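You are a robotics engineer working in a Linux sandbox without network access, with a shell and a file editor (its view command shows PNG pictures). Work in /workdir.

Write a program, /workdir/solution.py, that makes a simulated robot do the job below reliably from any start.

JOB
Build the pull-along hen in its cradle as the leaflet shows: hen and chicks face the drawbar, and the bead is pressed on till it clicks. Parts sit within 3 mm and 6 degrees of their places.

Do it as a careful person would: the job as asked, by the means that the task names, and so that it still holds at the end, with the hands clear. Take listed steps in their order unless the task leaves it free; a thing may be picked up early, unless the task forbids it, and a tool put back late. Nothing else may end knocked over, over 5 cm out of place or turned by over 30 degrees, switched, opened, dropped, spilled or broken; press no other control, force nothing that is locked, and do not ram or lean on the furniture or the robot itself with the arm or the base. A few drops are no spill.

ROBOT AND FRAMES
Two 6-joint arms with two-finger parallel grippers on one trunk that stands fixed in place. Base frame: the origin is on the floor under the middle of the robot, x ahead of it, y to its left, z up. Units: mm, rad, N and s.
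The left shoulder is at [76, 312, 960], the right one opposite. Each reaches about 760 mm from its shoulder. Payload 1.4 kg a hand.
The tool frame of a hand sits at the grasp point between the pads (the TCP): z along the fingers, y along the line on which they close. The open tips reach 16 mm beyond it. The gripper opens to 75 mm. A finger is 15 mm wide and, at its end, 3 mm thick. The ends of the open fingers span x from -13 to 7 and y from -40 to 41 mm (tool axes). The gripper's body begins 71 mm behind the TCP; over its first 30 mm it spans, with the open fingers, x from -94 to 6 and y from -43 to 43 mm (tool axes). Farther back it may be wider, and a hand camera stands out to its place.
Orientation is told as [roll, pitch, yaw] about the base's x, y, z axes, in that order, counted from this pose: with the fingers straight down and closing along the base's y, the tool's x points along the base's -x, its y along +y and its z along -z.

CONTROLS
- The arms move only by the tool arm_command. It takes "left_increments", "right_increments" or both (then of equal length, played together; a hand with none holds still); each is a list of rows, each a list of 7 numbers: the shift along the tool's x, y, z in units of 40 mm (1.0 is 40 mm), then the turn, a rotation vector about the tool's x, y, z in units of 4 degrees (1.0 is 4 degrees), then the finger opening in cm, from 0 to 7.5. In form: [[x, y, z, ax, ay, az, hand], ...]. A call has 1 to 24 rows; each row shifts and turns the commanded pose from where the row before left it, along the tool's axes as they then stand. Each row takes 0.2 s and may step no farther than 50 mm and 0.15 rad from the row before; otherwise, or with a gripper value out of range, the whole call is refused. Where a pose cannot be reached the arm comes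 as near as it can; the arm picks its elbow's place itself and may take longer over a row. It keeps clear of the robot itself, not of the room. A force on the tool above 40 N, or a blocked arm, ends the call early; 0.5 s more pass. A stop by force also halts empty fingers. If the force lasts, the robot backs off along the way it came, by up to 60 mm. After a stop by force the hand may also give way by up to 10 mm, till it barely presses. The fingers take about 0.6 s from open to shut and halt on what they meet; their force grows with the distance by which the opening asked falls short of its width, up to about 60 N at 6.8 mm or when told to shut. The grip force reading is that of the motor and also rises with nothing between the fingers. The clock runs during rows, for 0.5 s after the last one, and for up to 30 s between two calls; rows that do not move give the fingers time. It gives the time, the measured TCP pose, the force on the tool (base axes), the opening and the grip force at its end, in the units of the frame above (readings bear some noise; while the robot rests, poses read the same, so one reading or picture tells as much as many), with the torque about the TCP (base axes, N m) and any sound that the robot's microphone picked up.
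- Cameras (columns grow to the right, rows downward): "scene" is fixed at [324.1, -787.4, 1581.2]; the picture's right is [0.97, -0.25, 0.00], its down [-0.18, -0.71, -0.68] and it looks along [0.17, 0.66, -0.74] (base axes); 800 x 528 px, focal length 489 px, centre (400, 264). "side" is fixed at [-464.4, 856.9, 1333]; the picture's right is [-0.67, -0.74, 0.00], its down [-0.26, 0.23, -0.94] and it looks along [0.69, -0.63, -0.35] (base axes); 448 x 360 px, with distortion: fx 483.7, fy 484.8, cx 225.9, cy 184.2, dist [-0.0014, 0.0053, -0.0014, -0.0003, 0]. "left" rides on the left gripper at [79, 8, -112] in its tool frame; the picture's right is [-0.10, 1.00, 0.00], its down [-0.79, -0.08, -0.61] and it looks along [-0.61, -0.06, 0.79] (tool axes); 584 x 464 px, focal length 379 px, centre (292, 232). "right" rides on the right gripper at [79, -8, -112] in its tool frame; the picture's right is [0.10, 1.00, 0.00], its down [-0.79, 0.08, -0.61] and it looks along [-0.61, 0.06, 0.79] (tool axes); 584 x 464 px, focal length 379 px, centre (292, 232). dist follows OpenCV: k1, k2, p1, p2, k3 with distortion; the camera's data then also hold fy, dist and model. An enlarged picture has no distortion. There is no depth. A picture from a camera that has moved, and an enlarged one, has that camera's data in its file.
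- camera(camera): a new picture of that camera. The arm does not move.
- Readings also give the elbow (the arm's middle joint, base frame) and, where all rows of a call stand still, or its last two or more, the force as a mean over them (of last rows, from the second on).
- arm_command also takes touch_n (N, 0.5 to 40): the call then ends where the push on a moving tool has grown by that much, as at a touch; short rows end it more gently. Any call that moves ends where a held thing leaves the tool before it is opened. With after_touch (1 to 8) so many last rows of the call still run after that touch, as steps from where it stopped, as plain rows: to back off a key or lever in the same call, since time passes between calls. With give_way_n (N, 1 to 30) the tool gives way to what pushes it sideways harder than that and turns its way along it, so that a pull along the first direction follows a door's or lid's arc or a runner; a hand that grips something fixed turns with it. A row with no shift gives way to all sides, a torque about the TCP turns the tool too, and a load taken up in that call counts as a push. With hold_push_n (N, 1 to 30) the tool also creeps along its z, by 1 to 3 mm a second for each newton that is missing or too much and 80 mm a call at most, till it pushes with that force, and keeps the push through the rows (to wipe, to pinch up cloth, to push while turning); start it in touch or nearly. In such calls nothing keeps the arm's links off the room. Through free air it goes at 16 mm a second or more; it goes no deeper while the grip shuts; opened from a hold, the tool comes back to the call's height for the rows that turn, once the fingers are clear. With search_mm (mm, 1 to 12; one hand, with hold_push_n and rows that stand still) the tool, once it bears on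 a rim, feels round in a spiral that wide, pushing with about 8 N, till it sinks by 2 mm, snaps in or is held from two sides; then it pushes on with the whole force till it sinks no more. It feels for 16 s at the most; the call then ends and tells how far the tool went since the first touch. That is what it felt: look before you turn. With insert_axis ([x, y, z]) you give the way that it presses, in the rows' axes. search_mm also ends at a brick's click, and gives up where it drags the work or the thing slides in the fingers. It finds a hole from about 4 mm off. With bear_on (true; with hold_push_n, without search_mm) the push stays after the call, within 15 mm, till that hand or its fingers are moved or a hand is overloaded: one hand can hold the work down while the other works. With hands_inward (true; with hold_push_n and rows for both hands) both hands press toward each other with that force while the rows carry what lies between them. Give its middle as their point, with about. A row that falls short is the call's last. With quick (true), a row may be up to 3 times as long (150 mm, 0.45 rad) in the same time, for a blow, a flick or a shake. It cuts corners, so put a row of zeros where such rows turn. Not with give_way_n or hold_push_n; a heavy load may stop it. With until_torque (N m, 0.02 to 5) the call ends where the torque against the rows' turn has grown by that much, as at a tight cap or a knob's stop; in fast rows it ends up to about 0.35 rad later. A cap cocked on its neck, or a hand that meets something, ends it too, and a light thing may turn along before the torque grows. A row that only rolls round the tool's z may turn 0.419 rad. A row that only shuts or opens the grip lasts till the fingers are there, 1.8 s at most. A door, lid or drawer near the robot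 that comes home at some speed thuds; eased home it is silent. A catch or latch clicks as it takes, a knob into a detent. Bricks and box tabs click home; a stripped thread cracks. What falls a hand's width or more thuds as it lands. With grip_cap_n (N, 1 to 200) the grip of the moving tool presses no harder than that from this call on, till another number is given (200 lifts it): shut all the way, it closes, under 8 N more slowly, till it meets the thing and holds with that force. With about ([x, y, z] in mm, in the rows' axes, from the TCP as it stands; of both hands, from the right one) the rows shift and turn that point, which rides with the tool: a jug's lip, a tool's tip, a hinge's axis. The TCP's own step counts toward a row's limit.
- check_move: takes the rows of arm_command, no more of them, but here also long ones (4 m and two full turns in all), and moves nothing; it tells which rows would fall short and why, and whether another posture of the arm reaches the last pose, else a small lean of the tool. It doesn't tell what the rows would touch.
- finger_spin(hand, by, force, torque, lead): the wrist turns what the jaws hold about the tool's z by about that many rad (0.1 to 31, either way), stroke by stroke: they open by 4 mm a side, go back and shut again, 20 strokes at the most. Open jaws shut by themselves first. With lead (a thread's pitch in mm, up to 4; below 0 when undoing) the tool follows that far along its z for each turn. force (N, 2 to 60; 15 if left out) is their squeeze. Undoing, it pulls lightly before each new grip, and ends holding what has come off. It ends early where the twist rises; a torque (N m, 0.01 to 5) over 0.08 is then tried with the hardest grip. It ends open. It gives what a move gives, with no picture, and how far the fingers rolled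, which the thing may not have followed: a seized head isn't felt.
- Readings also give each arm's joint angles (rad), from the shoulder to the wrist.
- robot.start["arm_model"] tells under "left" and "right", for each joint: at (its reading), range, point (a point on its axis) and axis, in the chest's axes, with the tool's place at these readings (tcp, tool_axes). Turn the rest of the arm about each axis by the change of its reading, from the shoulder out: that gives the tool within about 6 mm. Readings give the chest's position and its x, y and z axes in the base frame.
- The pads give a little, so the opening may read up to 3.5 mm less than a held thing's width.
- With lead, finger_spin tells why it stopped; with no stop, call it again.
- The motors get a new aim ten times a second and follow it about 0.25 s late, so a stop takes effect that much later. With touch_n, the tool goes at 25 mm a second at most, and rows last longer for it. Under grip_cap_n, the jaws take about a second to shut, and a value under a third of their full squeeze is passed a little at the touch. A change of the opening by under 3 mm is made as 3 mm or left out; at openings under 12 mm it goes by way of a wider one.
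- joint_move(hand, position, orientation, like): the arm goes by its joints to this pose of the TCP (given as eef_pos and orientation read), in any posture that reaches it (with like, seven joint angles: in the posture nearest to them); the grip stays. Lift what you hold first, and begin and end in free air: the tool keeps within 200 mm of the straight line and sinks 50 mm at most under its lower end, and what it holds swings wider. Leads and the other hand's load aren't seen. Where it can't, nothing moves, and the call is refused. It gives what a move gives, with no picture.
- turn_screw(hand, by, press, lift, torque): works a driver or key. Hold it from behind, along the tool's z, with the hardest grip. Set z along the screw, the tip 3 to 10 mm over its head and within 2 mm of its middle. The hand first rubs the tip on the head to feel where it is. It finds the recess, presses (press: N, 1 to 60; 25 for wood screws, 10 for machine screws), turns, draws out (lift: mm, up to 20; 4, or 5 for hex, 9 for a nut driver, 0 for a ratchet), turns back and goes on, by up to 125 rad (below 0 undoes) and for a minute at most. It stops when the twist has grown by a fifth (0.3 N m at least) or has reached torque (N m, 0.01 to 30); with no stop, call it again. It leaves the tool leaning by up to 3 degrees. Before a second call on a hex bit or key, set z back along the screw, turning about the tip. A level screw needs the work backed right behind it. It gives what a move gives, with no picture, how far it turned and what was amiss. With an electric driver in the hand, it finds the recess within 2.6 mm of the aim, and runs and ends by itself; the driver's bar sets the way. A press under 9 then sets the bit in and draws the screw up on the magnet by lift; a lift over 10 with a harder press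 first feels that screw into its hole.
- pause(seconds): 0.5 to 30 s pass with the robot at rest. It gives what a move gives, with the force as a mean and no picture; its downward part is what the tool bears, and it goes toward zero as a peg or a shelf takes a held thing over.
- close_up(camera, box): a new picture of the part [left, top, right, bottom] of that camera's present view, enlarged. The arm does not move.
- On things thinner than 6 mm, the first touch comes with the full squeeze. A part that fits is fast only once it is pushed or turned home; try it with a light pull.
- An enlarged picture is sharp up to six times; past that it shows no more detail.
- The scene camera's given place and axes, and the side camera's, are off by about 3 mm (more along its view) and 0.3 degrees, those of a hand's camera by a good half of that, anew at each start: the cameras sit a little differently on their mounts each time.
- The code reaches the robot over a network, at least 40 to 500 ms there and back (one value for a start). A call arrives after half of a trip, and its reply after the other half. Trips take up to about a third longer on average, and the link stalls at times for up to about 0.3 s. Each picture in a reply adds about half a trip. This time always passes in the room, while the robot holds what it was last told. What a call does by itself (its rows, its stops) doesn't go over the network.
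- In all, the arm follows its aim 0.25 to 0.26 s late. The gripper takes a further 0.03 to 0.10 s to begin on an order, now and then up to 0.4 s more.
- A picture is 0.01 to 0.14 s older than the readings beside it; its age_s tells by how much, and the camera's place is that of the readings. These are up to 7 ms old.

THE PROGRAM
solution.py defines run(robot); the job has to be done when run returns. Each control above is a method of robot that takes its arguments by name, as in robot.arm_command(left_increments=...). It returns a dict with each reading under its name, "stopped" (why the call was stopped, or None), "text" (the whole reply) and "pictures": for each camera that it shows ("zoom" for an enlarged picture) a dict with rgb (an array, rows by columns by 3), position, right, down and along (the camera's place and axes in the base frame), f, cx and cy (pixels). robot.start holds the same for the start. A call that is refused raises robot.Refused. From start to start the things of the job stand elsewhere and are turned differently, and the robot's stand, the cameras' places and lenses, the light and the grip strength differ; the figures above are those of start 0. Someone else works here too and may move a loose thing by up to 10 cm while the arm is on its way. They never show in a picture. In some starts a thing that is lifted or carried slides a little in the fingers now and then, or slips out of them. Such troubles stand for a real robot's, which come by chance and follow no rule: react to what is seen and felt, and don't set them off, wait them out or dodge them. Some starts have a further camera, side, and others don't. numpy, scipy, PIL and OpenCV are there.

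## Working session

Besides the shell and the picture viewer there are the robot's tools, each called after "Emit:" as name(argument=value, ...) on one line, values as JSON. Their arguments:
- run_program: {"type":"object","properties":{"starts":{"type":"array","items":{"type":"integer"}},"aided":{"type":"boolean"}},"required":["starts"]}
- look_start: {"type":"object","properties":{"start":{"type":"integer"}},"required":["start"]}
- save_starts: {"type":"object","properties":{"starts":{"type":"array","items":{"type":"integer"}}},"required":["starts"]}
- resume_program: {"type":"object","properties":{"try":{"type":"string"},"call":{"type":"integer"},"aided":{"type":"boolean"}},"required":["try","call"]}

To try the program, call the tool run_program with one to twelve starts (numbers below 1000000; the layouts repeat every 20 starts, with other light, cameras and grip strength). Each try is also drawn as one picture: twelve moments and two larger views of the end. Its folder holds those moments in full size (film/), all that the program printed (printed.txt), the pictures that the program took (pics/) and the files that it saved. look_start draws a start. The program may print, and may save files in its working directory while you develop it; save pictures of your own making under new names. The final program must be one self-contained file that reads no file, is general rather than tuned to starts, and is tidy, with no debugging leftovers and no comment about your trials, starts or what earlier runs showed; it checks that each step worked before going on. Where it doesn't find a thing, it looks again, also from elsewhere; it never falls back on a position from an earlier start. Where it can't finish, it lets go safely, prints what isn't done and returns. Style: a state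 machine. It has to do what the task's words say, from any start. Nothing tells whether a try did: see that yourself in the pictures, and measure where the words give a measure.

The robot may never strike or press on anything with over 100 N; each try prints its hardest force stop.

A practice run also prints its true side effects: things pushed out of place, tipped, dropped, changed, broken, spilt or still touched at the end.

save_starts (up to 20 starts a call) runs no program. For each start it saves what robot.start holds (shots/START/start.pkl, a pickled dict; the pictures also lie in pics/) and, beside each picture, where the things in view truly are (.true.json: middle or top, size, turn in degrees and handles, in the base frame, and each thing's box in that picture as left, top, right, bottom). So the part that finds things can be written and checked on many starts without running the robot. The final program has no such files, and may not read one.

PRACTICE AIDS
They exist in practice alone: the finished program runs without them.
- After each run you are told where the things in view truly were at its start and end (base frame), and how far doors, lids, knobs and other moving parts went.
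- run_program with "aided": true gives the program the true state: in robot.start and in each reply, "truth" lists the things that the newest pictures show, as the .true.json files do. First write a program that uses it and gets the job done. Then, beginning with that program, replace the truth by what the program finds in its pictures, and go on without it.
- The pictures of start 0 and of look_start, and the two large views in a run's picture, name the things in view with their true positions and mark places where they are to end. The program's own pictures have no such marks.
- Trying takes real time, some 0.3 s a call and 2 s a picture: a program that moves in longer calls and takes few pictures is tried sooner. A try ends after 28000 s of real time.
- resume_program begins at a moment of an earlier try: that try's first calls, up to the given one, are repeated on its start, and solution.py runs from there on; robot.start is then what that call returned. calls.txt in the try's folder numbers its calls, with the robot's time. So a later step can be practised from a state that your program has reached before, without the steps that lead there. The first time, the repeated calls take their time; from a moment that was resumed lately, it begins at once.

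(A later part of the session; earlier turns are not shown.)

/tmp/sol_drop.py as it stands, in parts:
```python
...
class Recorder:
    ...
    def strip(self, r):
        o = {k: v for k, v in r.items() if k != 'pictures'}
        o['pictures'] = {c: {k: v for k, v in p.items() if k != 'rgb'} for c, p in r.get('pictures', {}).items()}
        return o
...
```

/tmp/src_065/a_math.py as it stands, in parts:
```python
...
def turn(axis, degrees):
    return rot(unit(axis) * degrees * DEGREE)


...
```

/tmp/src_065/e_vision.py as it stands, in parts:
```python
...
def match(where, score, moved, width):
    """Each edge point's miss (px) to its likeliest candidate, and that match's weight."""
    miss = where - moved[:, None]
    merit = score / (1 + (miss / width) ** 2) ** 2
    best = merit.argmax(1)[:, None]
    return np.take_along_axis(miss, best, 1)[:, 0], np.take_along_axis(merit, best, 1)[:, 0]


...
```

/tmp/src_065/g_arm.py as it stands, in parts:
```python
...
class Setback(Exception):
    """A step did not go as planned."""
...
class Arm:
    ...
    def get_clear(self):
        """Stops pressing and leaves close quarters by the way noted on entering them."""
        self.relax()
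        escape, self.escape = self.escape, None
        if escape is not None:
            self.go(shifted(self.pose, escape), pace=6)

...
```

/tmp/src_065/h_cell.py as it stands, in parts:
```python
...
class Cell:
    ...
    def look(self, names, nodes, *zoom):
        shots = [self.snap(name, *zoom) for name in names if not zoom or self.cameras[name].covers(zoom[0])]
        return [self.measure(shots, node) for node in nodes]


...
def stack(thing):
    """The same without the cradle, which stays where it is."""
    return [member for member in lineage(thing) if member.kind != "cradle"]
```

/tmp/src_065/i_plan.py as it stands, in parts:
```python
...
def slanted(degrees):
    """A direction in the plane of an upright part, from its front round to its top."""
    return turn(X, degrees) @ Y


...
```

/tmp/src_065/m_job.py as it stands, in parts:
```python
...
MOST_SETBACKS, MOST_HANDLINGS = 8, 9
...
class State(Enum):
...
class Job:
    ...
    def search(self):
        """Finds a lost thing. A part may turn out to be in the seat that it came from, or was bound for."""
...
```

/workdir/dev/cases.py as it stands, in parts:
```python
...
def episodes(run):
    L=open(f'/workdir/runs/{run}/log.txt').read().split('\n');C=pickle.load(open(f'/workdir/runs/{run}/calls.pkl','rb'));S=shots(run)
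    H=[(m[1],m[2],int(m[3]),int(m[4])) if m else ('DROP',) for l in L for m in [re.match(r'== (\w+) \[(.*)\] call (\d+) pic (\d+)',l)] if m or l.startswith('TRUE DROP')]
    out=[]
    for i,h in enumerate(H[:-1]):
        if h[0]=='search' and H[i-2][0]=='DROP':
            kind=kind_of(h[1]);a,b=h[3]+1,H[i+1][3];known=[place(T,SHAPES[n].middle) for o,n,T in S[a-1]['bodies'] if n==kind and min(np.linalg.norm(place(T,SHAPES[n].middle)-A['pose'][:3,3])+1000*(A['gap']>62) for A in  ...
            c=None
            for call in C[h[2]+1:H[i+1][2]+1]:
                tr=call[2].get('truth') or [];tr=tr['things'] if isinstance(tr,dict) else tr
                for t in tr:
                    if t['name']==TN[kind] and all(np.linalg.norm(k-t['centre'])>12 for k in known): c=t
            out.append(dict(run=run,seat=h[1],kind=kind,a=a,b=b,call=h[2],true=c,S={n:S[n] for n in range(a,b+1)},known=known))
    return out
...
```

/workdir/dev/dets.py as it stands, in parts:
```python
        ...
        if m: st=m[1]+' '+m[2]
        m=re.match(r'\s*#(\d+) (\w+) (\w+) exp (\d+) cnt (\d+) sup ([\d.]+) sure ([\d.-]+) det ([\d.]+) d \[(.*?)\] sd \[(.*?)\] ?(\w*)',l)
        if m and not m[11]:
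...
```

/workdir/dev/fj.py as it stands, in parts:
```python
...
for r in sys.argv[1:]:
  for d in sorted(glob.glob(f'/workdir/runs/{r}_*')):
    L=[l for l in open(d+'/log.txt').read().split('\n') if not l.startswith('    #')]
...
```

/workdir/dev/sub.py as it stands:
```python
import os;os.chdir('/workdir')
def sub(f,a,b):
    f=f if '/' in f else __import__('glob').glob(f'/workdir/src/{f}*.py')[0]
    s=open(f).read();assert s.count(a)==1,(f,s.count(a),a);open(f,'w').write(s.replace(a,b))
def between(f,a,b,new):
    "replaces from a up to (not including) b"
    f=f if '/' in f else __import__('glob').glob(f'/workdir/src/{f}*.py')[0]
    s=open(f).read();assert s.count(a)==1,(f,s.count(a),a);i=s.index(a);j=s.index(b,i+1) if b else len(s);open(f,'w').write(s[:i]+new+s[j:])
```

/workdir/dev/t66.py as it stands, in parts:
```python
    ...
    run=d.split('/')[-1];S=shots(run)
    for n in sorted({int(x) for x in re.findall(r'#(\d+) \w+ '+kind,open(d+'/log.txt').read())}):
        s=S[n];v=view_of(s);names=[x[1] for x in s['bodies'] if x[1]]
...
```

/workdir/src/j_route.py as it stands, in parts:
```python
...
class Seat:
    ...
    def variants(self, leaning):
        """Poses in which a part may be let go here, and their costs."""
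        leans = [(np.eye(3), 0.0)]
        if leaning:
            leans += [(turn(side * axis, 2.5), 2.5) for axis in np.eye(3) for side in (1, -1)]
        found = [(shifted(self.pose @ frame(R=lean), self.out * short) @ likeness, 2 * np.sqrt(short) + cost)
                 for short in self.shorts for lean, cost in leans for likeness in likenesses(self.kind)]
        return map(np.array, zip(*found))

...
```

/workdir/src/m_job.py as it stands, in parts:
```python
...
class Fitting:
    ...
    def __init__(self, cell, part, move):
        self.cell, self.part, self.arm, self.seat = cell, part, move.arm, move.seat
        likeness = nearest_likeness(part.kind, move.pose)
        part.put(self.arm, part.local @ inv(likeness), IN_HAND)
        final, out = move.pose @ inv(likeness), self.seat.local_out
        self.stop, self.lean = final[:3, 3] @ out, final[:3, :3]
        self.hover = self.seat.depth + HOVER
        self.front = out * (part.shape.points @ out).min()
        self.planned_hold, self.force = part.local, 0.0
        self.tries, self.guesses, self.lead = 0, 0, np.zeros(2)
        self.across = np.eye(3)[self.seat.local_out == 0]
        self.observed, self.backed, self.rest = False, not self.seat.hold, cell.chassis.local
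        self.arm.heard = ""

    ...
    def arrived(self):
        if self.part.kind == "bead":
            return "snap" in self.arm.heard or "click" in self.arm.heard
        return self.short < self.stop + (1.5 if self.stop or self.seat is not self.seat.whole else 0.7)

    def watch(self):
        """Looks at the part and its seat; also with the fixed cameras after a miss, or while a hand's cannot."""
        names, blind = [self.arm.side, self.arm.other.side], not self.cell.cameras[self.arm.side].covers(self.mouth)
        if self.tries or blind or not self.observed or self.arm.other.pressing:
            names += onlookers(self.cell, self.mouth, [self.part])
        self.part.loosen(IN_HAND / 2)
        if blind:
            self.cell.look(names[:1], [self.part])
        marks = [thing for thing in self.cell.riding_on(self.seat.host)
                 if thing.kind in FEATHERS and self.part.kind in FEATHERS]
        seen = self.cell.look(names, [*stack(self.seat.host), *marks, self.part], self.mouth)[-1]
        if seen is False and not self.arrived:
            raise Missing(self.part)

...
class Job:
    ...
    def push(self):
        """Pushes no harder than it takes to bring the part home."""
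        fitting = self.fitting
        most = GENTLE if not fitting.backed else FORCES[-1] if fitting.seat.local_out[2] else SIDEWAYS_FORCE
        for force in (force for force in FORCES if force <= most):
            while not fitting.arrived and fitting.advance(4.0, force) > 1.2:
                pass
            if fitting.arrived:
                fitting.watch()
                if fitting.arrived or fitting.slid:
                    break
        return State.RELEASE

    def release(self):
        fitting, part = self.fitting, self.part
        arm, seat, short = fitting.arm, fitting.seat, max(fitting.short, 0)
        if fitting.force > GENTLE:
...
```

View /tmp/a.png

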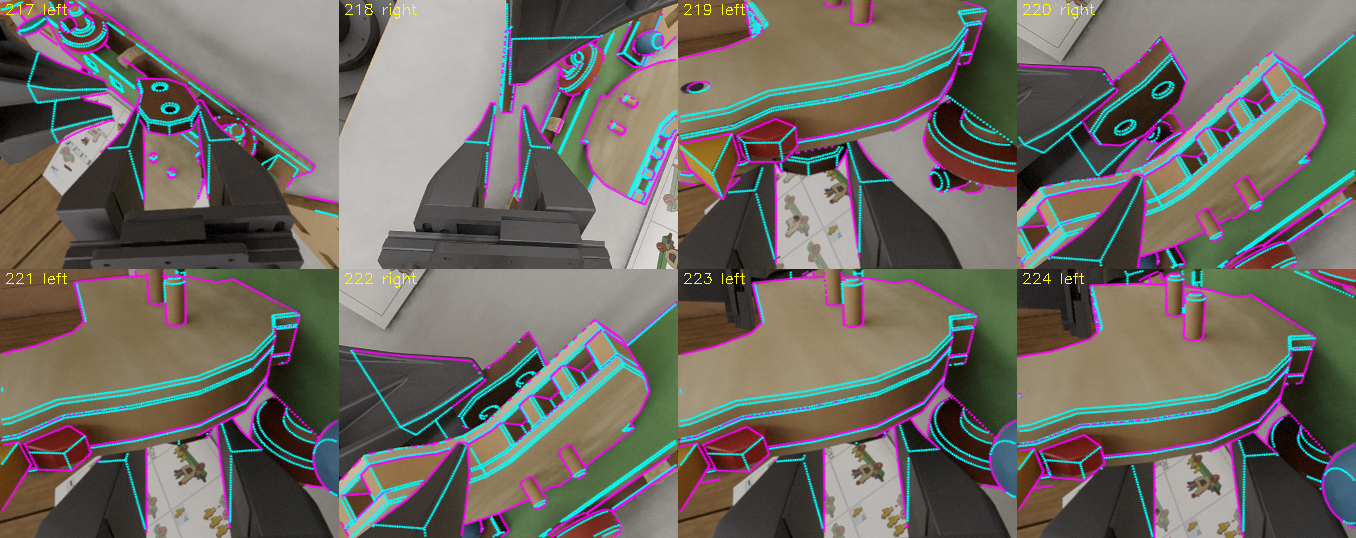

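```bash
cd /workdir && cat > dev/wg.py <<'E'
"wg.py seat RUNS: the story of each fitting"
import sys,glob,re
for r in sys.argv[2:]:
  for d in sorted(glob.glob(f'/workdir/runs/{r}_*')):
    out=[];st='';on=False;seen=False
    for l in open(d+'/log.txt'):
        m=re.match(r'== (\w+) \[(.*)\]',l)
        if m:
            st=m[1];on=m[2]==sys.argv[1]
            if on and st in('enter','push','release','squeeze'): out.append(st[0].upper())
        if not on: continue
        V=[list(map(float,x.split())) for x in re.findall(r'\[([-\d. e]+)\]',l)]
        if '->' in l and ' put ' in l: out.append(l.split()[3][0]+f'{V[0][0]:.0f}/'+','.join(f'{x:.0f}' for x in V[0][3:]).replace('-0','0'))
        if l.startswith('    #') and ' wing ' in l and int(re.search(r'exp (\d+)',l)[1])>=15: seen=True
        if l.strip().startswith('watch'):
            if st in('enter','push'): out.append(f'{V[0][0]:.1f}'+('' if seen else '?')+(f'({V[2][2]:.0f})' if abs(V[2][2])>.9 else ''))
            seen=False
        if st=='squeeze' and l.startswith('    #') and ' wing ' in l: out.append('w'+re.search(r'sup ([\d.]+)',l)[1])
    print(d[-3:],*out)
E
python3 dev/wg.py "right wing" 062 064 065;  python3 dev/wg.py "left wing" 064 065
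```

```text
112
113 l8/0,0,0 E 6.8? P 7.2?(-2) R S
114 l8/0,0,0 E 6.0? P 6.0? R S
115
116 l8/0,-2,0 E 3.6? P 3.6? R S
117 l8/0,0,0 E 6.4? P 6.4? R S
118 l8/0,0,0 E 12.3? 5.0? P 5.0? R S
119 l6/0,0,0 E 9.5?(-3) P 2.0?(-2) R S
120 l8/0,-2,0 E 4.4? P 4.4? R S
121 l8/0,0,0 E 5.2? P 5.2? R S
122 l8/0,0,0 E 13.4? 5.4? P 5.4? R S
123 l8/0,0,0 E 12.8? 5.0? P 5.0? R S
124 l8/0,-2,0 E 7.9?(-3) P 7.9?(-3) R S
125 l8/0,0,0 E 13.9? 2.4? P 2.4? R S
126 l8/0,0,0 E 4.9? P 4.9? R S
127 l8/0,0,0 E 5.6? P 5.6? R S
128 l8/0,0,0 E 6.0? P 6.0? R S
129 l8/0,0,0 E 12.2 5.3? P 5.3? R S
130 l8/0,0,0 E 7.2? P 7.2? R S
131 l8/0,0,0 E 5.5? P 5.5? R S
132 l6/0,0,0 E 9.1? P 1.9? R S
133 l8/0,0,0 E 14.1? 3.5? P 3.5? R S
134 l8/0,0,0 l8/0,0,0 l8/0,0,-2 l8/0,0,0 E 12.9 E 12.4 E 14.5 14.6 E 15.1(2) 2.9(1) P 3.3(1) R S
135 l8/0,-2,0 E 5.4? P 5.4? R S
136 l8/0,-2,0 E 13.0? E 12.5?(-3) 6.2?(-2) P 6.2?(-2) R S
137 l8/0,0,0 E 12.7?(-3) 4.2?(-2) P 4.2?(-2) R S
138 l8/0,0,0 E 4.2? P 4.2? R S
139 l8/0,0,0 E 6.3? P 6.3? R S
140 l8/0,-2,0 E 3.7? P 3.7? R S
141 l8/0,-2,0 E 4.6? P 4.6? R S
142 l8/0,0,0 E 5.6? P 5.6? R S
143 l8/0,-2,0 E 4.0? P 4.0? R S
144 l8/0,-2,0 E 9.6? P 6.6? R S
145 l8/2,0,0 E 11.3? P 10.0? 8.2?(-2) R S S
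146 l8/0,0,0 E 4.9? P 4.9? R S
147 l8/0,0,0 E 6.4? P 6.4? R S
124 l0/0,0,0 E -9.3 P -1.5 -0.9 -0.5 R
125 l0/0,0,0 E -12.3 E -8.1 P -1.3 -0.6 R
126 l0/0,0,0 E -12.6 -9.5 P -0.4 R
127 l0/0,0,0 E -8.6 P -0.4 R
128 l0/0,2,0 E -7.4 P 0.2 R
129 l0/0,0,0 E -8.0 P -0.5 R
130 l0/0,0,0 E -12.3 -6.6 P -0.6 R
131 l0/0,0,0 E -8.6 P -0.3 R
132 l0/0,0,0 E -9.7 P -0.4 R
133 l0/0,0,0 E -13.7 -8.1 P -0.8 -0.4 R
134 l0/0,0,0 E -4.7 P -0.4 R
135 l0/0,0,0 E -9.5 P -0.1 R
136 l0/0,0,0 E -9.9 P -0.3 R
137 l0/0,0,0 E -9.4 P -0.3? R
138 l0/0,0,0 E -10.2 P -0.9 -0.1 R
139 l0/0,0,0 E -12.4 -8.0 P -0.1 R
140 l0/0,0,0 E -7.2 P -0.8 -0.1(2) R
141 l0/0,0,0 E -9.6 P -0.0 R
142 l0/0,0,0 E -11.8 P -0.8 -0.8 -0.4 R
143 l0/0,0,0 E -9.2 P -0.6 R
144 l0/0,0,0 E -10.2 P -0.5 R
145
146 l0/0,0,0 E -12.4 -8.8 P -0.3 R
147 l0/0,0,0 E -8.9 P 0.1 R
```

```bash
cd /workdir/dev && python3 - <<'E'
from sub import *
sub('j_','''            leans += [(turn(side * axis, 2.5), 2.5) for axis in np.eye(3) for side in (1, -1)]
''','''            leans += [(turn(side * axis, 2.5), 2.5) for axis in ((Y, Z) if self.kind == "wing" else (X, Y, Z))
                      for side in (1, -1)]
''')
sub('m_','''        self.observed, self.backed, self.rest = False, not self.seat.hold, cell.chassis.local
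''','''        self.observed, self.seen = False, None
        self.backed, self.rest = not self.seat.hold, cell.chassis.local
''')
sub('m_','''        return self.short < self.stop + (1.5 if self.stop or self.seat is not self.seat.whole else 0.7)
''','''        if self.stop:
            return self.short < self.stop + 1.5 * (not self.groping)
        return self.short < (0.7 if self.seat is self.seat.whole else 1.5)

    @property
    def groping(self):
        """Whether it is a wing that the hen hides, so that only its sliding freely shows that it is on the pegs."""
        return self.part.kind == "wing" and self.stop > 0 and not self.seen
''')
sub('m_','''        seen = self.cell.look(names, [*stack(self.seat.host), *marks, self.part], self.mouth)[-1]
        if seen is False and not self.arrived:
''','''        self.seen = self.cell.look(names, [*stack(self.seat.host), *marks, self.part], self.mouth)[-1]
        if self.seen is False and not self.arrived:
''')
sub('m_','''                if fitting.arrived or fitting.slid:
                    break
        return State.RELEASE
''','''                if fitting.arrived or fitting.slid:
                    break
            if fitting.groping and self.setbacks[self.seat] < MOST_SETBACKS / 2:
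                fitting.arm.get_clear()
                raise Setback("the wing does not slide onto its pegs")
        return State.RELEASE
''')
E
cd ..; dev/v 065_start136 100 175 | cut -c1-150 | grep -v "^= \(reach\|route\|choose\|line\)"
```

```text
 -> rear left wheel left cost 1.2 put rear left wheel [0 0 0 -60. 0 0]
= approach 108 p40
 watch [-56.4 6.7 18.0 0.1 0.4 -0.1] hold [0.1 0 0 -0.2 0.1 0] ch [-0.1 0.1 0]
 watch [-49.5 0 -0.7 0 0.1 0] hold [0 0 0 -0.5 0.1 0] ch [-0.1 0.1 0]
= enter 118 p44
 advance F 0 -> [-40.9 -1.7 -0.3 0.3 0 -0.4] read [-2.5 1.9 3.5]
 watch [-41.3 -1.3 -0.1 0 0 -0.7] hold [0.1 0 0 -0.7 0.1 0] ch [0.1 0 0]
= push 123 p46
 advance F 1.5 -> [-34.7 0.7 0.6 0.1 0 0.4] read [-1.1 0.4 -0.2]
 advance F 1.5 -> [-28.5 1.1 0.4 0 0 0.2] read [-3.3 2.9 2.4]
 advance F 1.5 -> [-21.9 1.0 0 -0.1 -0.3 0.5] read [-3.4 3. 2.1]
 advance F 1.5 -> [-15.6 0.8 0.5 0 0 0.4] read [-2.1 1. 1.3]
 advance F 1.5 -> [-9.3 1.0 -0.2 0.2 0 0.4] read [-1.6 1.2 2.3]
 advance F 1.5 -> [-3.6 1.1 -0.2 0 0 0.3] read [-3.2 2.9 3.3]
 advance F 1.5 -> [1.8 0.1 0 0.2 0 0.5] read [-5.1 4.6 2.7]
 watch [0.3 0.2 0.3 0.1 0 -0.2] hold [0.1 0 0 -0.8 0.2 0] ch [0.1 0 0]
= release 132 p48
= check 140 p52
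 judge rear left wheel left right AMISS [-2.4 -0.1 -0.4 -2.3 0.1 0]
 judge rear left wheel side AMISS [-2.5 0 -0.5 -2.3 0.1 0]
CHECK: the rear left wheel does not sit well
= recover 143 p55
 -> rear left wheel right cost 1.4 grip w 55.8 dir [0.7 0.3 -0.5]
= grasp 149 p56
 watch [-2.2 0.2 -0.5 -2.2 0.3 0.4] hold [-0.4 0 -0.1 0 0.1 0] ch [0 0.8 0]
 advance F 1.5 -> [-1.7 -0.3 0 -0.5 -0.4 0.2] read [0.6 0.5 0.9]
 in hand [-0.4 0 0.2 0 -0.1 0] gap 53.8 width 55.8
= push 158 p58
 advance F 1.5 -> [1.2 -0.8 0.2 -0.1 0 0] read [-1.2 0.2 0.9]
 watch [0.4 -1.8 0 0.1 0 0.2] hold [-0.6 0 -0.1 0 0.1 0] ch [0.3 0.9 0]
= release 160 p59
= check 162 p59
 judge rear left wheel left right GOOD [-0.2 0 -0.5 0.7 0.2 0.7]
 -> front right wheel left cost 12.7 grip w 55.8 dir [0.7 0 -0.6]
= grasp 167 p61
 in hand [-0.8 0 1.0 -0.1 0.3 0.1] gap 53.1 width 55.8
```

```bash
cd /workdir
dev/b full && cp -r src /tmp/src_066
```

```text
(no output)
```

Emit:
run_program(starts=[148,149,150,151,152,153,154,155,156,157,158,159])

```text
start 148: the program ran to its end; ended at 1866 s after 1130 calls; force stops 0; side effects: none; picture: runs/066_start148/film.png
truly, at the start (base frame, mm): red wheel middle [647.0, 275.0, 773.0], turned -76.0 degrees; walnut linchpin middle [568.0, 281.0, 763.0], turned -76.0 degrees; red wheel middle [670.0, 184.0, 773.0], turned -76.0 degrees; walnut linchpin middle [580.0, 234.0, 763.0], turned -76.0 degrees; red wheel middle [715.0, 292.0, 773.0], turned -76.0 degrees; walnut linchpin middle [591.0, 188.0, 763.0], turned -76.0 degrees; red wheel middle [738.0, 201.0, 773.0], turned -76.0 degrees; walnut linchpin middle [603.0, 141.0, 763.0], turned -76.0 degrees; walnut drawbar middle [462.0, 343.0, 745.0], turned -121.0 degrees; wooden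 hen middle [597.0, -393.0, 816.0], turned -83.0 degrees; walnut wing middle [448.0, -408.0, 764.0], turned -83.0 degrees; walnut wing middle [457.0, -483.0, 764.0], turned -83.0 degrees; red comb middle [440.0, -342.0, 768.0], turned -83.0 degrees; teal tail feather middle [514.0, -328.0, 786.0], turned -83.0 degrees; orange tail feather middle [523.0, -400.0, 784.0], turned -83.0 degrees; blue tail feather middle [531.0, -474.0, 776.0], turned -83.0 degrees
truly, at the end (base frame, mm): red wheel middle [510.0, -208.0, 785.0], turned -90.0 degrees; walnut linchpin middle [611.0, 8.0, 791.0], turned -78.0 degrees; red wheel middle [592.0, -208.0, 785.0], turned -90.0 degrees; walnut linchpin middle [488.0, -208.0, 790.0], turned -79.0 degrees; red wheel middle [590.0, 8.0, 785.0], turned -90.0 degrees; walnut linchpin middle [613.0, -207.0, 790.0], turned -100.0 degrees; red wheel middle [508.0, 8.0, 785.0], turned -90.0 degrees; walnut linchpin middle [487.0, 8.0, 790.0], turned -53.0 degrees; walnut drawbar middle [549.0, 74.0, 802.0], turned -89.0 degrees; wooden hen middle [549.0, -27.0, 850.0], turned -90.0 degrees; walnut wing middle [534.0, -31.0, 843.0], turned -90.0 degrees; walnut wing middle [565.0, -31.0, 843.0], turned -90.0 degrees; red comb middle [549.0, 6.0, 924.0], turned -90.0 degrees; teal tail feather middle [549.0, -46.0, 898.0], turned -90.0 degrees; orange tail feather middle [550.0, -69.0, 896.0], turned -89.0 degrees; blue tail feather middle [550.0, -93.0, 888.0], turned -90.0 degrees

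start 149: the program ran to its end; ended at 1473 s after 1095 calls; force stops 0; side effects: none; picture: runs/066_start149/film.png
truly, at the start (base frame, mm): red wheel middle [610.0, 265.0, 773.0], turned -88.0 degrees; walnut linchpin middle [534.0, 287.0, 763.0], turned -88.0 degrees; red wheel middle [613.0, 171.0, 773.0], turned -88.0 degrees; walnut linchpin middle [536.0, 239.0, 763.0], turned -88.0 degrees; red wheel middle [680.0, 267.0, 773.0], turned -88.0 degrees; walnut linchpin middle [537.0, 191.0, 763.0], turned -88.0 degrees; red wheel middle [683.0, 173.0, 773.0], turned -88.0 degrees; walnut linchpin middle [539.0, 143.0, 763.0], turned -88.0 degrees; walnut drawbar middle [454.0, 188.0, 745.0], turned -87.0 degrees; wooden hen middle [601.0, -450.0, 816.0], turned -92.0 degrees; walnut wing middle [451.0, -443.0, 764.0], turned -92.0 degrees; walnut wing middle [448.0, -519.0, 764.0], turned -92.0 degrees; red comb middle [453.0, -377.0, 768.0], turned -92.0 degrees; teal tail feather middle [528.0, -373.0, 786.0], turned -92.0 degrees; orange tail feather middle [526.0, -446.0, 784.0], turned -92.0 degrees; blue tail feather middle [523.0, -520.0, 776.0], turned -92.0 degrees
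truly, at the end (base frame, mm): red wheel middle [510.0, -208.0, 785.0], turned -90.0 degrees; walnut linchpin middle [488.0, 8.0, 790.0], turned -90.0 degrees; red wheel middle [592.0, -208.0, 785.0], turned -90.0 degrees; walnut linchpin middle [612.0, 8.0, 790.0], turned -77.0 degrees; red wheel middle [591.0, 8.0, 785.0], turned -90.0 degrees; walnut linchpin middle [488.0, -208.0, 791.0], turned -154.0 degrees; red wheel middle [509.0, 8.0, 785.0], turned -90.0 degrees; walnut linchpin middle [613.0, -208.0, 790.0], turned -126.0 degrees; walnut drawbar middle [549.0, 74.0, 802.0], turned -90.0 degrees; wooden hen middle [550.0, -27.0, 850.0], turned -90.0 degrees; walnut wing middle [534.0, -31.0, 843.0], turned -90.0 degrees; walnut wing middle [565.0, -32.0, 843.0], turned -90.0 degrees; red comb middle [550.0, 6.0, 924.0], turned -90.0 degrees; teal tail feather middle [550.0, -46.0, 898.0], turned -90.0 degrees; orange tail feather middle [550.0, -69.0, 896.0], turned -90.0 degrees; blue tail feather middle [550.0, -93.0, 888.0], turned -90.0 degrees

start 150: the program ran to its end; ended at 1650 s after 1060 calls; force stops 0; side effects: none; picture: runs/066_start150/film.png
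truly, at the start (base frame, mm): red wheel middle [565.0, 250.0, 773.0], turned -86.0 degrees; walnut linchpin middle [488.0, 269.0, 763.0], turned -86.0 degrees; red wheel middle [572.0, 156.0, 773.0], turned -86.0 degrees; walnut linchpin middle [492.0, 221.0, 763.0], turned -86.0 degrees; red wheel middle [635.0, 255.0, 773.0], turned -86.0 degrees; walnut linchpin middle [495.0, 173.0, 763.0], turned -86.0 degrees; red wheel middle [642.0, 161.0, 773.0], turned -86.0 degrees; walnut linchpin middle [499.0, 125.0, 763.0], turned -86.0 degrees; walnut drawbar middle [397.0, 293.0, 745.0], turned -100.0 degrees; wooden hen middle [621.0, -499.0, 816.0], turned -118.0 degrees; walnut wing middle [491.0, -425.0, 764.0], turned -118.0 degrees; walnut wing middle [455.0, -492.0, 764.0], turned -118.0 degrees; red comb middle [522.0, -367.0, 768.0], turned -118.0 degrees; teal tail feather middle [591.0, -398.0, 786.0], turned -118.0 degrees; orange tail feather middle [556.0, -462.0, 784.0], turned -118.0 degrees; blue tail feather middle [521.0, -527.0, 776.0], turned -118.0 degrees
truly, at the end (base frame, mm): red wheel middle [510.0, -208.0, 785.0], turned -90.0 degrees; walnut linchpin middle [487.0, 7.0, 790.0], turned -77.0 degrees; red wheel middle [592.0, -207.0, 785.0], turned -90.0 degrees; walnut linchpin middle [611.0, 9.0, 790.0], turned -77.0 degrees; red wheel middle [590.0, 9.0, 785.0], turned -90.0 degrees; walnut linchpin middle [489.0, -208.0, 791.0], turned -137.0 degrees; red wheel middle [507.0, 8.0, 785.0], turned -90.0 degrees; walnut linchpin middle [613.0, -207.0, 791.0], turned -126.0 degrees; walnut drawbar middle [548.0, 75.0, 802.0], turned -90.0 degrees; wooden hen middle [549.0, -27.0, 850.0], turned -89.0 degrees; walnut wing middle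 [534.0, -32.0, 843.0], turned -89.0 degrees; walnut wing middle [565.0, -31.0, 843.0], turned -89.0 degrees; red comb middle [549.0, 6.0, 924.0], turned -89.0 degrees; teal tail feather middle [550.0, -46.0, 898.0], turned -89.0 degrees; orange tail feather middle [550.0, -69.0, 896.0], turned -89.0 degrees; blue tail feather middle [550.0, -93.0, 888.0], turned -89.0 degrees

start 151: the program ran to its end; ended at 1476 s after 1157 calls; force stops 0; side effects: none; picture: runs/066_start151/film.png
truly, at the start (base frame, mm): red wheel middle [634.0, 327.0, 773.0], turned -97.0 degrees; walnut linchpin middle [563.0, 361.0, 763.0], turned -97.0 degrees; red wheel middle [623.0, 234.0, 773.0], turned -97.0 degrees; walnut linchpin middle [557.0, 313.0, 763.0], turned -97.0 degrees; red wheel middle [704.0, 318.0, 773.0], turned -97.0 degrees; walnut linchpin middle [551.0, 266.0, 763.0], turned -97.0 degrees; red wheel middle [692.0, 225.0, 773.0], turned -97.0 degrees; walnut linchpin middle [545.0, 218.0, 763.0], turned -97.0 degrees; walnut drawbar middle [474.0, 223.0, 745.0], turned -76.0 degrees; wooden hen middle [612.0, -488.0, 816.0], turned -100.0 degrees; walnut wing middle [465.0, -458.0, 764.0], turned -100.0 degrees; walnut wing middle [451.0, -533.0, 764.0], turned -100.0 degrees; red comb middle [477.0, -393.0, 768.0], turned -100.0 degrees; teal tail feather middle [552.0, -401.0, 786.0], turned -100.0 degrees; orange tail feather middle [539.0, -473.0, 784.0], turned -100.0 degrees; blue tail feather middle [525.0, -546.0, 776.0], turned -100.0 degrees
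truly, at the end (base frame, mm): red wheel middle [508.0, -207.0, 785.0], turned -91.0 degrees; walnut linchpin middle [611.0, -209.0, 791.0], turned -137.0 degrees; red wheel middle [590.0, -208.0, 785.0], turned -91.0 degrees; walnut linchpin middle [490.0, 8.0, 790.0], turned -102.0 degrees; red wheel middle [509.0, 9.0, 785.0], turned -91.0 degrees; walnut linchpin middle [613.0, 7.0, 790.0], turned -90.0 degrees; red wheel middle [592.0, 8.0, 785.0], turned -91.0 degrees; walnut linchpin middle [487.0, -207.0, 791.0], turned -154.0 degrees; walnut drawbar middle [551.0, 75.0, 802.0], turned -91.0 degrees; wooden hen middle [551.0, -27.0, 850.0], turned -90.0 degrees; walnut wing middle [535.0, -31.0, 843.0], turned -91.0 degrees; walnut wing middle [566.0, -31.0, 843.0], turned -90.0 degrees; red comb middle [551.0, 6.0, 924.0], turned -90.0 degrees; teal tail feather middle [550.0, -45.0, 898.0], turned -90.0 degrees; orange tail feather middle [550.0, -69.0, 896.0], turned -90.0 degrees; blue tail feather middle [550.0, -93.0, 888.0], turned -90.0 degrees

start 152: the program ran to its end; ended at 120 s after 86 calls; force stops 0; side effects: none; picture: runs/066_start152/film.png
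truly, at the start (base frame, mm): red wheel middle [648.0, 319.0, 773.0], turned -104.0 degrees; walnut linchpin middle [581.0, 361.0, 763.0], turned -104.0 degrees; red wheel middle [626.0, 228.0, 773.0], turned -104.0 degrees; walnut linchpin middle [570.0, 314.0, 763.0], turned -104.0 degrees; red wheel middle [716.0, 302.0, 773.0], turned -104.0 degrees; walnut linchpin middle [558.0, 268.0, 763.0], turned -104.0 degrees; red wheel middle [694.0, 211.0, 773.0], turned -104.0 degrees; walnut linchpin middle [547.0, 221.0, 763.0], turned -104.0 degrees; walnut drawbar middle [469.0, 339.0, 745.0], turned -99.0 degrees; wooden hen middle [614.0, -511.0, 816.0], turned -115.0 degrees; walnut wing middle [479.0, -445.0, 764.0], turned -115.0 degrees; walnut wing middle [447.0, -513.0, 764.0], turned -115.0 degrees; red comb middle [507.0, -385.0, 768.0], turned -115.0 degrees; teal tail feather middle [577.0, -411.0, 786.0], turned -115.0 degrees; orange tail feather middle [546.0, -478.0, 784.0], turned -115.0 degrees; blue tail feather middle [515.0, -544.0, 776.0], turned -115.0 degrees
truly, at the end (base frame, mm): red wheel middle [648.0, 319.0, 773.0], turned -104.0 degrees; walnut linchpin middle [581.0, 361.0, 763.0], turned -104.0 degrees; red wheel middle [626.0, 228.0, 773.0], turned -104.0 degrees; walnut linchpin middle [570.0, 314.0, 763.0], turned -104.0 degrees; red wheel middle [716.0, 302.0, 773.0], turned -104.0 degrees; walnut linchpin middle [558.0, 268.0, 763.0], turned -104.0 degrees; red wheel middle [694.0, 211.0, 773.0], turned -104.0 degrees; walnut linchpin middle [547.0, 221.0, 763.0], turned -104.0 degrees; walnut drawbar middle [469.0, 339.0, 745.0], turned -99.0 degrees; wooden hen middle [614.0, -511.0, 816.0], turned -115.0 degrees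; walnut wing middle [479.0, -445.0, 764.0], turned -115.0 degrees; walnut wing middle [447.0, -513.0, 764.0], turned -115.0 degrees; red comb middle [507.0, -385.0, 768.0], turned -115.0 degrees; teal tail feather middle [577.0, -411.0, 786.0], turned -115.0 degrees; orange tail feather middle [546.0, -478.0, 784.0], turned -115.0 degrees; blue tail feather middle [515.0, -544.0, 776.0], turned -115.0 degrees

start 153: the program ran to its end; ended at 1638 s after 1152 calls; force stops 0; side effects: none; picture: runs/066_start153/film.png
truly, at the start (base frame, mm): red wheel middle [600.0, 257.0, 773.0], turned -83.0 degrees; walnut linchpin middle [522.0, 273.0, 763.0], turned -83.0 degrees; red wheel middle [611.0, 164.0, 773.0], turned -83.0 degrees; walnut linchpin middle [528.0, 225.0, 763.0], turned -83.0 degrees; red wheel middle [669.0, 266.0, 773.0], turned -83.0 degrees; walnut linchpin middle [534.0, 177.0, 763.0], turned -83.0 degrees; red wheel middle [681.0, 173.0, 773.0], turned -83.0 degrees; walnut linchpin middle [540.0, 130.0, 763.0], turned -83.0 degrees; walnut drawbar middle [418.0, 251.0, 745.0], turned -98.0 degrees; wooden hen middle [635.0, -426.0, 816.0], turned -78.0 degrees; walnut wing middle [488.0, -454.0, 764.0], turned -78.0 degrees; walnut wing middle [504.0, -529.0, 764.0], turned -78.0 degrees; red comb middle [474.0, -390.0, 768.0], turned -78.0 degrees; teal tail feather middle [546.0, -368.0, 786.0], turned -78.0 degrees; orange tail feather middle [562.0, -440.0, 784.0], turned -78.0 degrees; blue tail feather middle [577.0, -512.0, 776.0], turned -78.0 degrees
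truly, at the end (base frame, mm): red wheel middle [508.0, -207.0, 785.0], turned -91.0 degrees; walnut linchpin middle [613.0, 8.0, 790.0], turned -77.0 degrees; red wheel middle [590.0, -208.0, 785.0], turned -91.0 degrees; walnut linchpin middle [490.0, 8.0, 790.0], turned -77.0 degrees; red wheel middle [593.0, 8.0, 785.0], turned -91.0 degrees; walnut linchpin middle [487.0, -207.0, 792.0], turned -136.0 degrees; red wheel middle [510.0, 9.0, 785.0], turned -91.0 degrees; walnut linchpin middle [611.0, -208.0, 791.0], turned -130.0 degrees; walnut drawbar middle [552.0, 74.0, 802.0], turned -90.0 degrees; wooden hen middle [551.0, -27.0, 850.0], turned -90.0 degrees; walnut wing middle [566.0, -31.0, 843.0], turned -90.0 degrees; walnut wing middle [535.0, -31.0, 843.0], turned -90.0 degrees; red comb middle [551.0, 6.0, 924.0], turned -90.0 degrees; teal tail feather middle [551.0, -46.0, 898.0], turned -90.0 degrees; orange tail feather middle [551.0, -69.0, 896.0], turned -90.0 degrees; blue tail feather middle [551.0, -93.0, 888.0], turned -90.0 degrees

start 154: the program ran to its end; ended at 1140 s after 776 calls; force stops 0; side effects: none; picture: runs/066_start154/film.png
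truly, at the start (base frame, mm): red wheel middle [602.0, 293.0, 773.0], turned -74.0 degrees; walnut linchpin middle [523.0, 297.0, 763.0], turned -74.0 degrees; red wheel middle [628.0, 203.0, 773.0], turned -74.0 degrees; walnut linchpin middle [536.0, 251.0, 763.0], turned -74.0 degrees; red wheel middle [669.0, 312.0, 773.0], turned -74.0 degrees; walnut linchpin middle [549.0, 205.0, 763.0], turned -74.0 degrees; red wheel middle [695.0, 222.0, 773.0], turned -74.0 degrees; walnut linchpin middle [562.0, 158.0, 763.0], turned -74.0 degrees; walnut drawbar middle [370.0, 274.0, 745.0], turned -68.0 degrees; wooden hen middle [628.0, -418.0, 816.0], turned -78.0 degrees; walnut wing middle [481.0, -445.0, 764.0], turned -78.0 degrees; walnut wing middle [496.0, -520.0, 764.0], turned -78.0 degrees; red comb middle [468.0, -381.0, 768.0], turned -78.0 degrees; teal tail feather middle [540.0, -360.0, 786.0], turned -78.0 degrees; orange tail feather middle [555.0, -432.0, 784.0], turned -78.0 degrees; blue tail feather middle [569.0, -504.0, 776.0], turned -78.0 degrees
truly, at the end (base frame, mm): red wheel middle [510.0, -209.0, 785.0], turned -90.0 degrees; walnut linchpin middle [487.0, 7.0, 790.0], turned -77.0 degrees; red wheel middle [594.0, -208.0, 785.0], turned -90.0 degrees; walnut linchpin middle [611.0, 8.0, 790.0], turned -66.0 degrees; red wheel middle [590.0, 8.0, 785.0], turned -90.0 degrees; walnut linchpin middle [489.0, -209.0, 790.0], turned -130.0 degrees; red wheel middle [506.0, 7.0, 785.0], turned -90.0 degrees; walnut linchpin middle [613.0, -208.0, 791.0], turned -112.0 degrees; walnut drawbar middle [548.0, 73.0, 802.0], turned -87.0 degrees; wooden hen middle [628.0, -418.0, 816.0], turned -78.0 degrees; walnut wing middle [481.0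, -445.0, 764.0], turned -78.0 degrees; walnut wing middle [496.0, -520.0, 764.0], turned -78.0 degrees; red comb middle [468.0, -381.0, 768.0], turned -78.0 degrees; teal tail feather middle [540.0, -360.0, 786.0], turned -78.0 degrees; orange tail feather middle [555.0, -432.0, 784.0], turned -78.0 degrees; blue tail feather middle [569.0, -504.0, 776.0], turned -78.0 degrees

start 155: the program ran to its end; ended at 119 s after 88 calls; force stops 0; side effects: none; picture: runs/066_start155/film.png
truly, at the start (base frame, mm): red wheel middle [574.0, 273.0, 773.0], turned -102.0 degrees; walnut linchpin middle [505.0, 313.0, 763.0], turned -102.0 degrees; red wheel middle [554.0, 181.0, 773.0], turned -102.0 degrees; walnut linchpin middle [495.0, 266.0, 763.0], turned -102.0 degrees; red wheel middle [642.0, 259.0, 773.0], turned -102.0 degrees; walnut linchpin middle [485.0, 219.0, 763.0], turned -102.0 degrees; red wheel middle [623.0, 167.0, 773.0], turned -102.0 degrees; walnut linchpin middle [475.0, 172.0, 763.0], turned -102.0 degrees; walnut drawbar middle [405.0, 300.0, 745.0], turned -88.0 degrees; wooden hen middle [717.0, -459.0, 816.0], turned -95.0 degrees; walnut wing middle [568.0, -442.0, 764.0], turned -95.0 degrees; walnut wing middle [561.0, -518.0, 764.0], turned -95.0 degrees; red comb middle [574.0, -376.0, 768.0], turned -95.0 degrees; teal tail feather middle [649.0, -377.0, 786.0], turned -95.0 degrees; orange tail feather middle [642.0, -450.0, 784.0], turned -95.0 degrees; blue tail feather middle [635.0, -524.0, 776.0], turned -95.0 degrees
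truly, at the end (base frame, mm): red wheel middle [574.0, 273.0, 773.0], turned -102.0 degrees; walnut linchpin middle [505.0, 313.0, 763.0], turned -102.0 degrees; red wheel middle [554.0, 181.0, 773.0], turned -102.0 degrees; walnut linchpin middle [495.0, 266.0, 763.0], turned -102.0 degrees; red wheel middle [642.0, 259.0, 773.0], turned -102.0 degrees; walnut linchpin middle [485.0, 219.0, 763.0], turned -102.0 degrees; red wheel middle [623.0, 167.0, 773.0], turned -102.0 degrees; walnut linchpin middle [475.0, 172.0, 763.0], turned -102.0 degrees; walnut drawbar middle [405.0, 300.0, 745.0], turned -88.0 degrees; wooden hen middle [717.0, -459.0, 816.0], turned -95.0 degrees; walnut wing middle [568.0, -442.0, 764.0], turned -95.0 degrees; walnut wing middle [561.0, -518.0, 764.0], turned -95.0 degrees; red comb middle [574.0, -376.0, 768.0], turned -95.0 degrees; teal tail feather middle [649.0, -377.0, 786.0], turned -95.0 degrees; orange tail feather middle [642.0, -450.0, 784.0], turned -95.0 degrees; blue tail feather middle [635.0, -524.0, 776.0], turned -95.0 degrees

start 156: the program ran to its end; ended at 1642 s after 1176 calls; force stops 0; side effects: none; picture: runs/066_start156/film.png
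truly, at the start (base frame, mm): red wheel middle [591.0, 338.0, 773.0], turned -95.0 degrees; walnut linchpin middle [518.0, 369.0, 763.0], turned -95.0 degrees; red wheel middle [584.0, 245.0, 773.0], turned -95.0 degrees; walnut linchpin middle [515.0, 321.0, 763.0], turned -95.0 degrees; red wheel middle [661.0, 333.0, 773.0], turned -95.0 degrees; walnut linchpin middle [511.0, 273.0, 763.0], turned -95.0 degrees; red wheel middle [654.0, 239.0, 773.0], turned -95.0 degrees; walnut linchpin middle [507.0, 226.0, 763.0], turned -95.0 degrees; walnut drawbar middle [405.0, 251.0, 745.0], turned -81.0 degrees; wooden hen middle [632.0, -495.0, 816.0], turned -108.0 degrees; walnut wing middle [490.0, -447.0, 764.0], turned -108.0 degrees; walnut wing middle [466.0, -519.0, 764.0], turned -108.0 degrees; red comb middle [510.0, -384.0, 768.0], turned -108.0 degrees; teal tail feather middle [583.0, -401.0, 786.0], turned -108.0 degrees; orange tail feather middle [561.0, -471.0, 784.0], turned -108.0 degrees; blue tail feather middle [538.0, -541.0, 776.0], turned -108.0 degrees
truly, at the end (base frame, mm): red wheel middle [508.0, -207.0, 785.0], turned -91.0 degrees; walnut linchpin middle [487.0, -207.0, 791.0], turned -114.0 degrees; red wheel middle [592.0, 8.0, 785.0], turned -91.0 degrees; walnut linchpin middle [490.0, 8.0, 790.0], turned -90.0 degrees; red wheel middle [510.0, 9.0, 785.0], turned -91.0 degrees; walnut linchpin middle [613.0, 8.0, 790.0], turned -91.0 degrees; red wheel middle [590.0, -208.0, 785.0], turned -91.0 degrees; walnut linchpin middle [611.0, -209.0, 790.0], turned -136.0 degrees; walnut drawbar middle [552.0, 74.0, 802.0], turned -90.0 degrees; wooden hen middle [551.0, -27.0, 850.0], turned -91.0 degrees; walnut wing middle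 [535.0, -31.0, 843.0], turned -91.0 degrees; walnut wing middle [566.0, -31.0, 843.0], turned -91.0 degrees; red comb middle [551.0, 6.0, 924.0], turned -91.0 degrees; teal tail feather middle [551.0, -45.0, 898.0], turned -91.0 degrees; orange tail feather middle [550.0, -69.0, 896.0], turned -91.0 degrees; blue tail feather middle [549.0, -93.0, 888.0], turned -91.0 degrees

start 157: the program ran to its end; ended at 1665 s after 1113 calls; force stops 0; side effects: none; picture: runs/066_start157/film.png
truly, at the start (base frame, mm): red wheel middle [625.0, 321.0, 773.0], turned -101.0 degrees; walnut linchpin middle [556.0, 359.0, 763.0], turned -101.0 degrees; red wheel middle [608.0, 228.0, 773.0], turned -101.0 degrees; walnut linchpin middle [547.0, 312.0, 763.0], turned -101.0 degrees; red wheel middle [694.0, 308.0, 773.0], turned -101.0 degrees; walnut linchpin middle [538.0, 265.0, 763.0], turned -101.0 degrees; red wheel middle [677.0, 216.0, 773.0], turned -101.0 degrees; walnut linchpin middle [530.0, 217.0, 763.0], turned -101.0 degrees; walnut drawbar middle [414.0, 282.0, 745.0], turned -94.0 degrees; wooden hen middle [624.0, -421.0, 816.0], turned -80.0 degrees; walnut wing middle [476.0, -443.0, 764.0], turned -80.0 degrees; walnut wing middle [489.0, -518.0, 764.0], turned -80.0 degrees; red comb middle [464.0, -378.0, 768.0], turned -80.0 degrees; teal tail feather middle [537.0, -360.0, 786.0], turned -80.0 degrees; orange tail feather middle [550.0, -432.0, 784.0], turned -80.0 degrees; blue tail feather middle [563.0, -505.0, 776.0], turned -80.0 degrees
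truly, at the end (base frame, mm): red wheel middle [591.0, 8.0, 785.0], turned -90.0 degrees; walnut linchpin middle [612.0, 8.0, 790.0], turned -105.0 degrees; red wheel middle [508.0, -208.0, 785.0], turned -90.0 degrees; walnut linchpin middle [611.0, -208.0, 791.0], turned -137.0 degrees; red wheel middle [508.0, 9.0, 785.0], turned -90.0 degrees; walnut linchpin middle [488.0, 8.0, 790.0], turned -89.0 degrees; red wheel middle [590.0, -208.0, 785.0], turned -90.0 degrees; walnut linchpin middle [487.0, -207.0, 791.0], turned -152.0 degrees; walnut drawbar middle [550.0, 75.0, 802.0], turned -90.0 degrees; wooden hen middle [549.0, -27.0, 850.0], turned -89.0 degrees; walnut wing middle [565.0, -30.0, 843.0], turned -89.0 degrees; walnut wing middle [534.0, -31.0, 843.0], turned -90.0 degrees; red comb middle [549.0, 6.0, 924.0], turned -90.0 degrees; teal tail feather middle [549.0, -45.0, 898.0], turned -89.0 degrees; orange tail feather middle [550.0, -68.0, 896.0], turned -89.0 degrees; blue tail feather middle [550.0, -93.0, 888.0], turned -89.0 degrees

start 158: the program ran to its end; ended at 109 s after 63 calls; force stops 0; side effects: none; picture: runs/066_start158/film.png
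truly, at the start (base frame, mm): red wheel middle [597.0, 279.0, 773.0], turned -125.0 degrees; walnut linchpin middle [550.0, 343.0, 763.0], turned -125.0 degrees; red wheel middle [542.0, 203.0, 773.0], turned -125.0 degrees; walnut linchpin middle [523.0, 304.0, 763.0], turned -125.0 degrees; red wheel middle [654.0, 239.0, 773.0], turned -125.0 degrees; walnut linchpin middle [495.0, 265.0, 763.0], turned -125.0 degrees; red wheel middle [599.0, 162.0, 773.0], turned -125.0 degrees; walnut linchpin middle [467.0, 226.0, 763.0], turned -125.0 degrees; walnut drawbar middle [360.0, 282.0, 745.0], turned -85.0 degrees; wooden hen middle [659.0, -453.0, 816.0], turned -93.0 degrees; walnut wing middle [509.0, -442.0, 764.0], turned -93.0 degrees; walnut wing middle [505.0, -518.0, 764.0], turned -93.0 degrees; red comb middle [513.0, -376.0, 768.0], turned -93.0 degrees; teal tail feather middle [588.0, -374.0, 786.0], turned -93.0 degrees; orange tail feather middle [584.0, -447.0, 784.0], turned -93.0 degrees; blue tail feather middle [580.0, -521.0, 776.0], turned -93.0 degrees
truly, at the end (base frame, mm): red wheel middle [597.0, 279.0, 773.0], turned -125.0 degrees; walnut linchpin middle [550.0, 343.0, 763.0], turned -125.0 degrees; red wheel middle [542.0, 203.0, 773.0], turned -125.0 degrees; walnut linchpin middle [523.0, 304.0, 763.0], turned -125.0 degrees; red wheel middle [654.0, 239.0, 773.0], turned -125.0 degrees; walnut linchpin middle [495.0, 265.0, 763.0], turned -125.0 degrees; red wheel middle [599.0, 162.0, 773.0], turned -125.0 degrees; walnut linchpin middle [467.0, 226.0, 763.0], turned -125.0 degrees; walnut drawbar middle [360.0, 282.0, 745.0], turned -85.0 degrees; wooden hen middle [659.0, -453.0, 816.0], turned -93.0 degrees; walnut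 wing middle [509.0, -442.0, 764.0], turned -93.0 degrees; walnut wing middle [505.0, -518.0, 764.0], turned -93.0 degrees; red comb middle [513.0, -376.0, 768.0], turned -93.0 degrees; teal tail feather middle [588.0, -374.0, 786.0], turned -93.0 degrees; orange tail feather middle [584.0, -447.0, 784.0], turned -93.0 degrees; blue tail feather middle [580.0, -521.0, 776.0], turned -93.0 degrees

start 159: the program ran to its end; ended at 1850 s after 1257 calls; force stops 0; side effects: none; picture: runs/066_start159/film.png
truly, at the start (base frame, mm): red wheel middle [560.0, 259.0, 773.0], turned -71.0 degrees; walnut linchpin middle [481.0, 259.0, 763.0], turned -71.0 degrees; red wheel middle [590.0, 170.0, 773.0], turned -71.0 degrees; walnut linchpin middle [496.0, 213.0, 763.0], turned -71.0 degrees; red wheel middle [626.0, 282.0, 773.0], turned -71.0 degrees; walnut linchpin middle [512.0, 168.0, 763.0], turned -71.0 degrees; red wheel middle [656.0, 193.0, 773.0], turned -71.0 degrees; walnut linchpin middle [527.0, 122.0, 763.0], turned -71.0 degrees; walnut drawbar middle [397.0, 299.0, 745.0], turned -58.0 degrees; wooden hen middle [675.0, -391.0, 816.0], turned -64.0 degrees; walnut wing middle [538.0, -454.0, 764.0], turned -64.0 degrees; walnut wing middle [571.0, -522.0, 764.0], turned -64.0 degrees; red comb middle [510.0, -394.0, 768.0], turned -64.0 degrees; teal tail feather middle [575.0, -356.0, 786.0], turned -64.0 degrees; orange tail feather middle [607.0, -422.0, 784.0], turned -64.0 degrees; blue tail feather middle [639.0, -489.0, 776.0], turned -64.0 degrees
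truly, at the end (base frame, mm): red wheel middle [508.0, -207.0, 785.0], turned -90.0 degrees; walnut linchpin middle [612.0, 8.0, 791.0], turned -66.0 degrees; red wheel middle [590.0, -208.0, 785.0], turned -90.0 degrees; walnut linchpin middle [488.0, 9.0, 790.0], turned -53.0 degrees; red wheel middle [591.0, 8.0, 785.0], turned -90.0 degrees; walnut linchpin middle [487.0, -207.0, 791.0], turned -112.0 degrees; red wheel middle [509.0, 9.0, 785.0], turned -90.0 degrees; walnut linchpin middle [611.0, -208.0, 791.0], turned -113.0 degrees; walnut drawbar middle [552.0, 74.0, 802.0], turned -96.0 degrees; wooden hen middle [550.0, -27.0, 850.0], turned -90.0 degrees; walnut wing middle [566.0, -31.0, 843.0], turned -90.0 degrees; walnut wing middle [535.0, -31.0, 843.0], turned -90.0 degrees; red comb middle [550.0, 6.0, 924.0], turned -90.0 degrees; teal tail feather middle [550.0, -45.0, 898.0], turned -87.0 degrees; orange tail feather middle [550.0, -68.0, 896.0], turned -90.0 degrees; blue tail feather middle [550.0, -93.0, 888.0], turned -90.0 degrees
```

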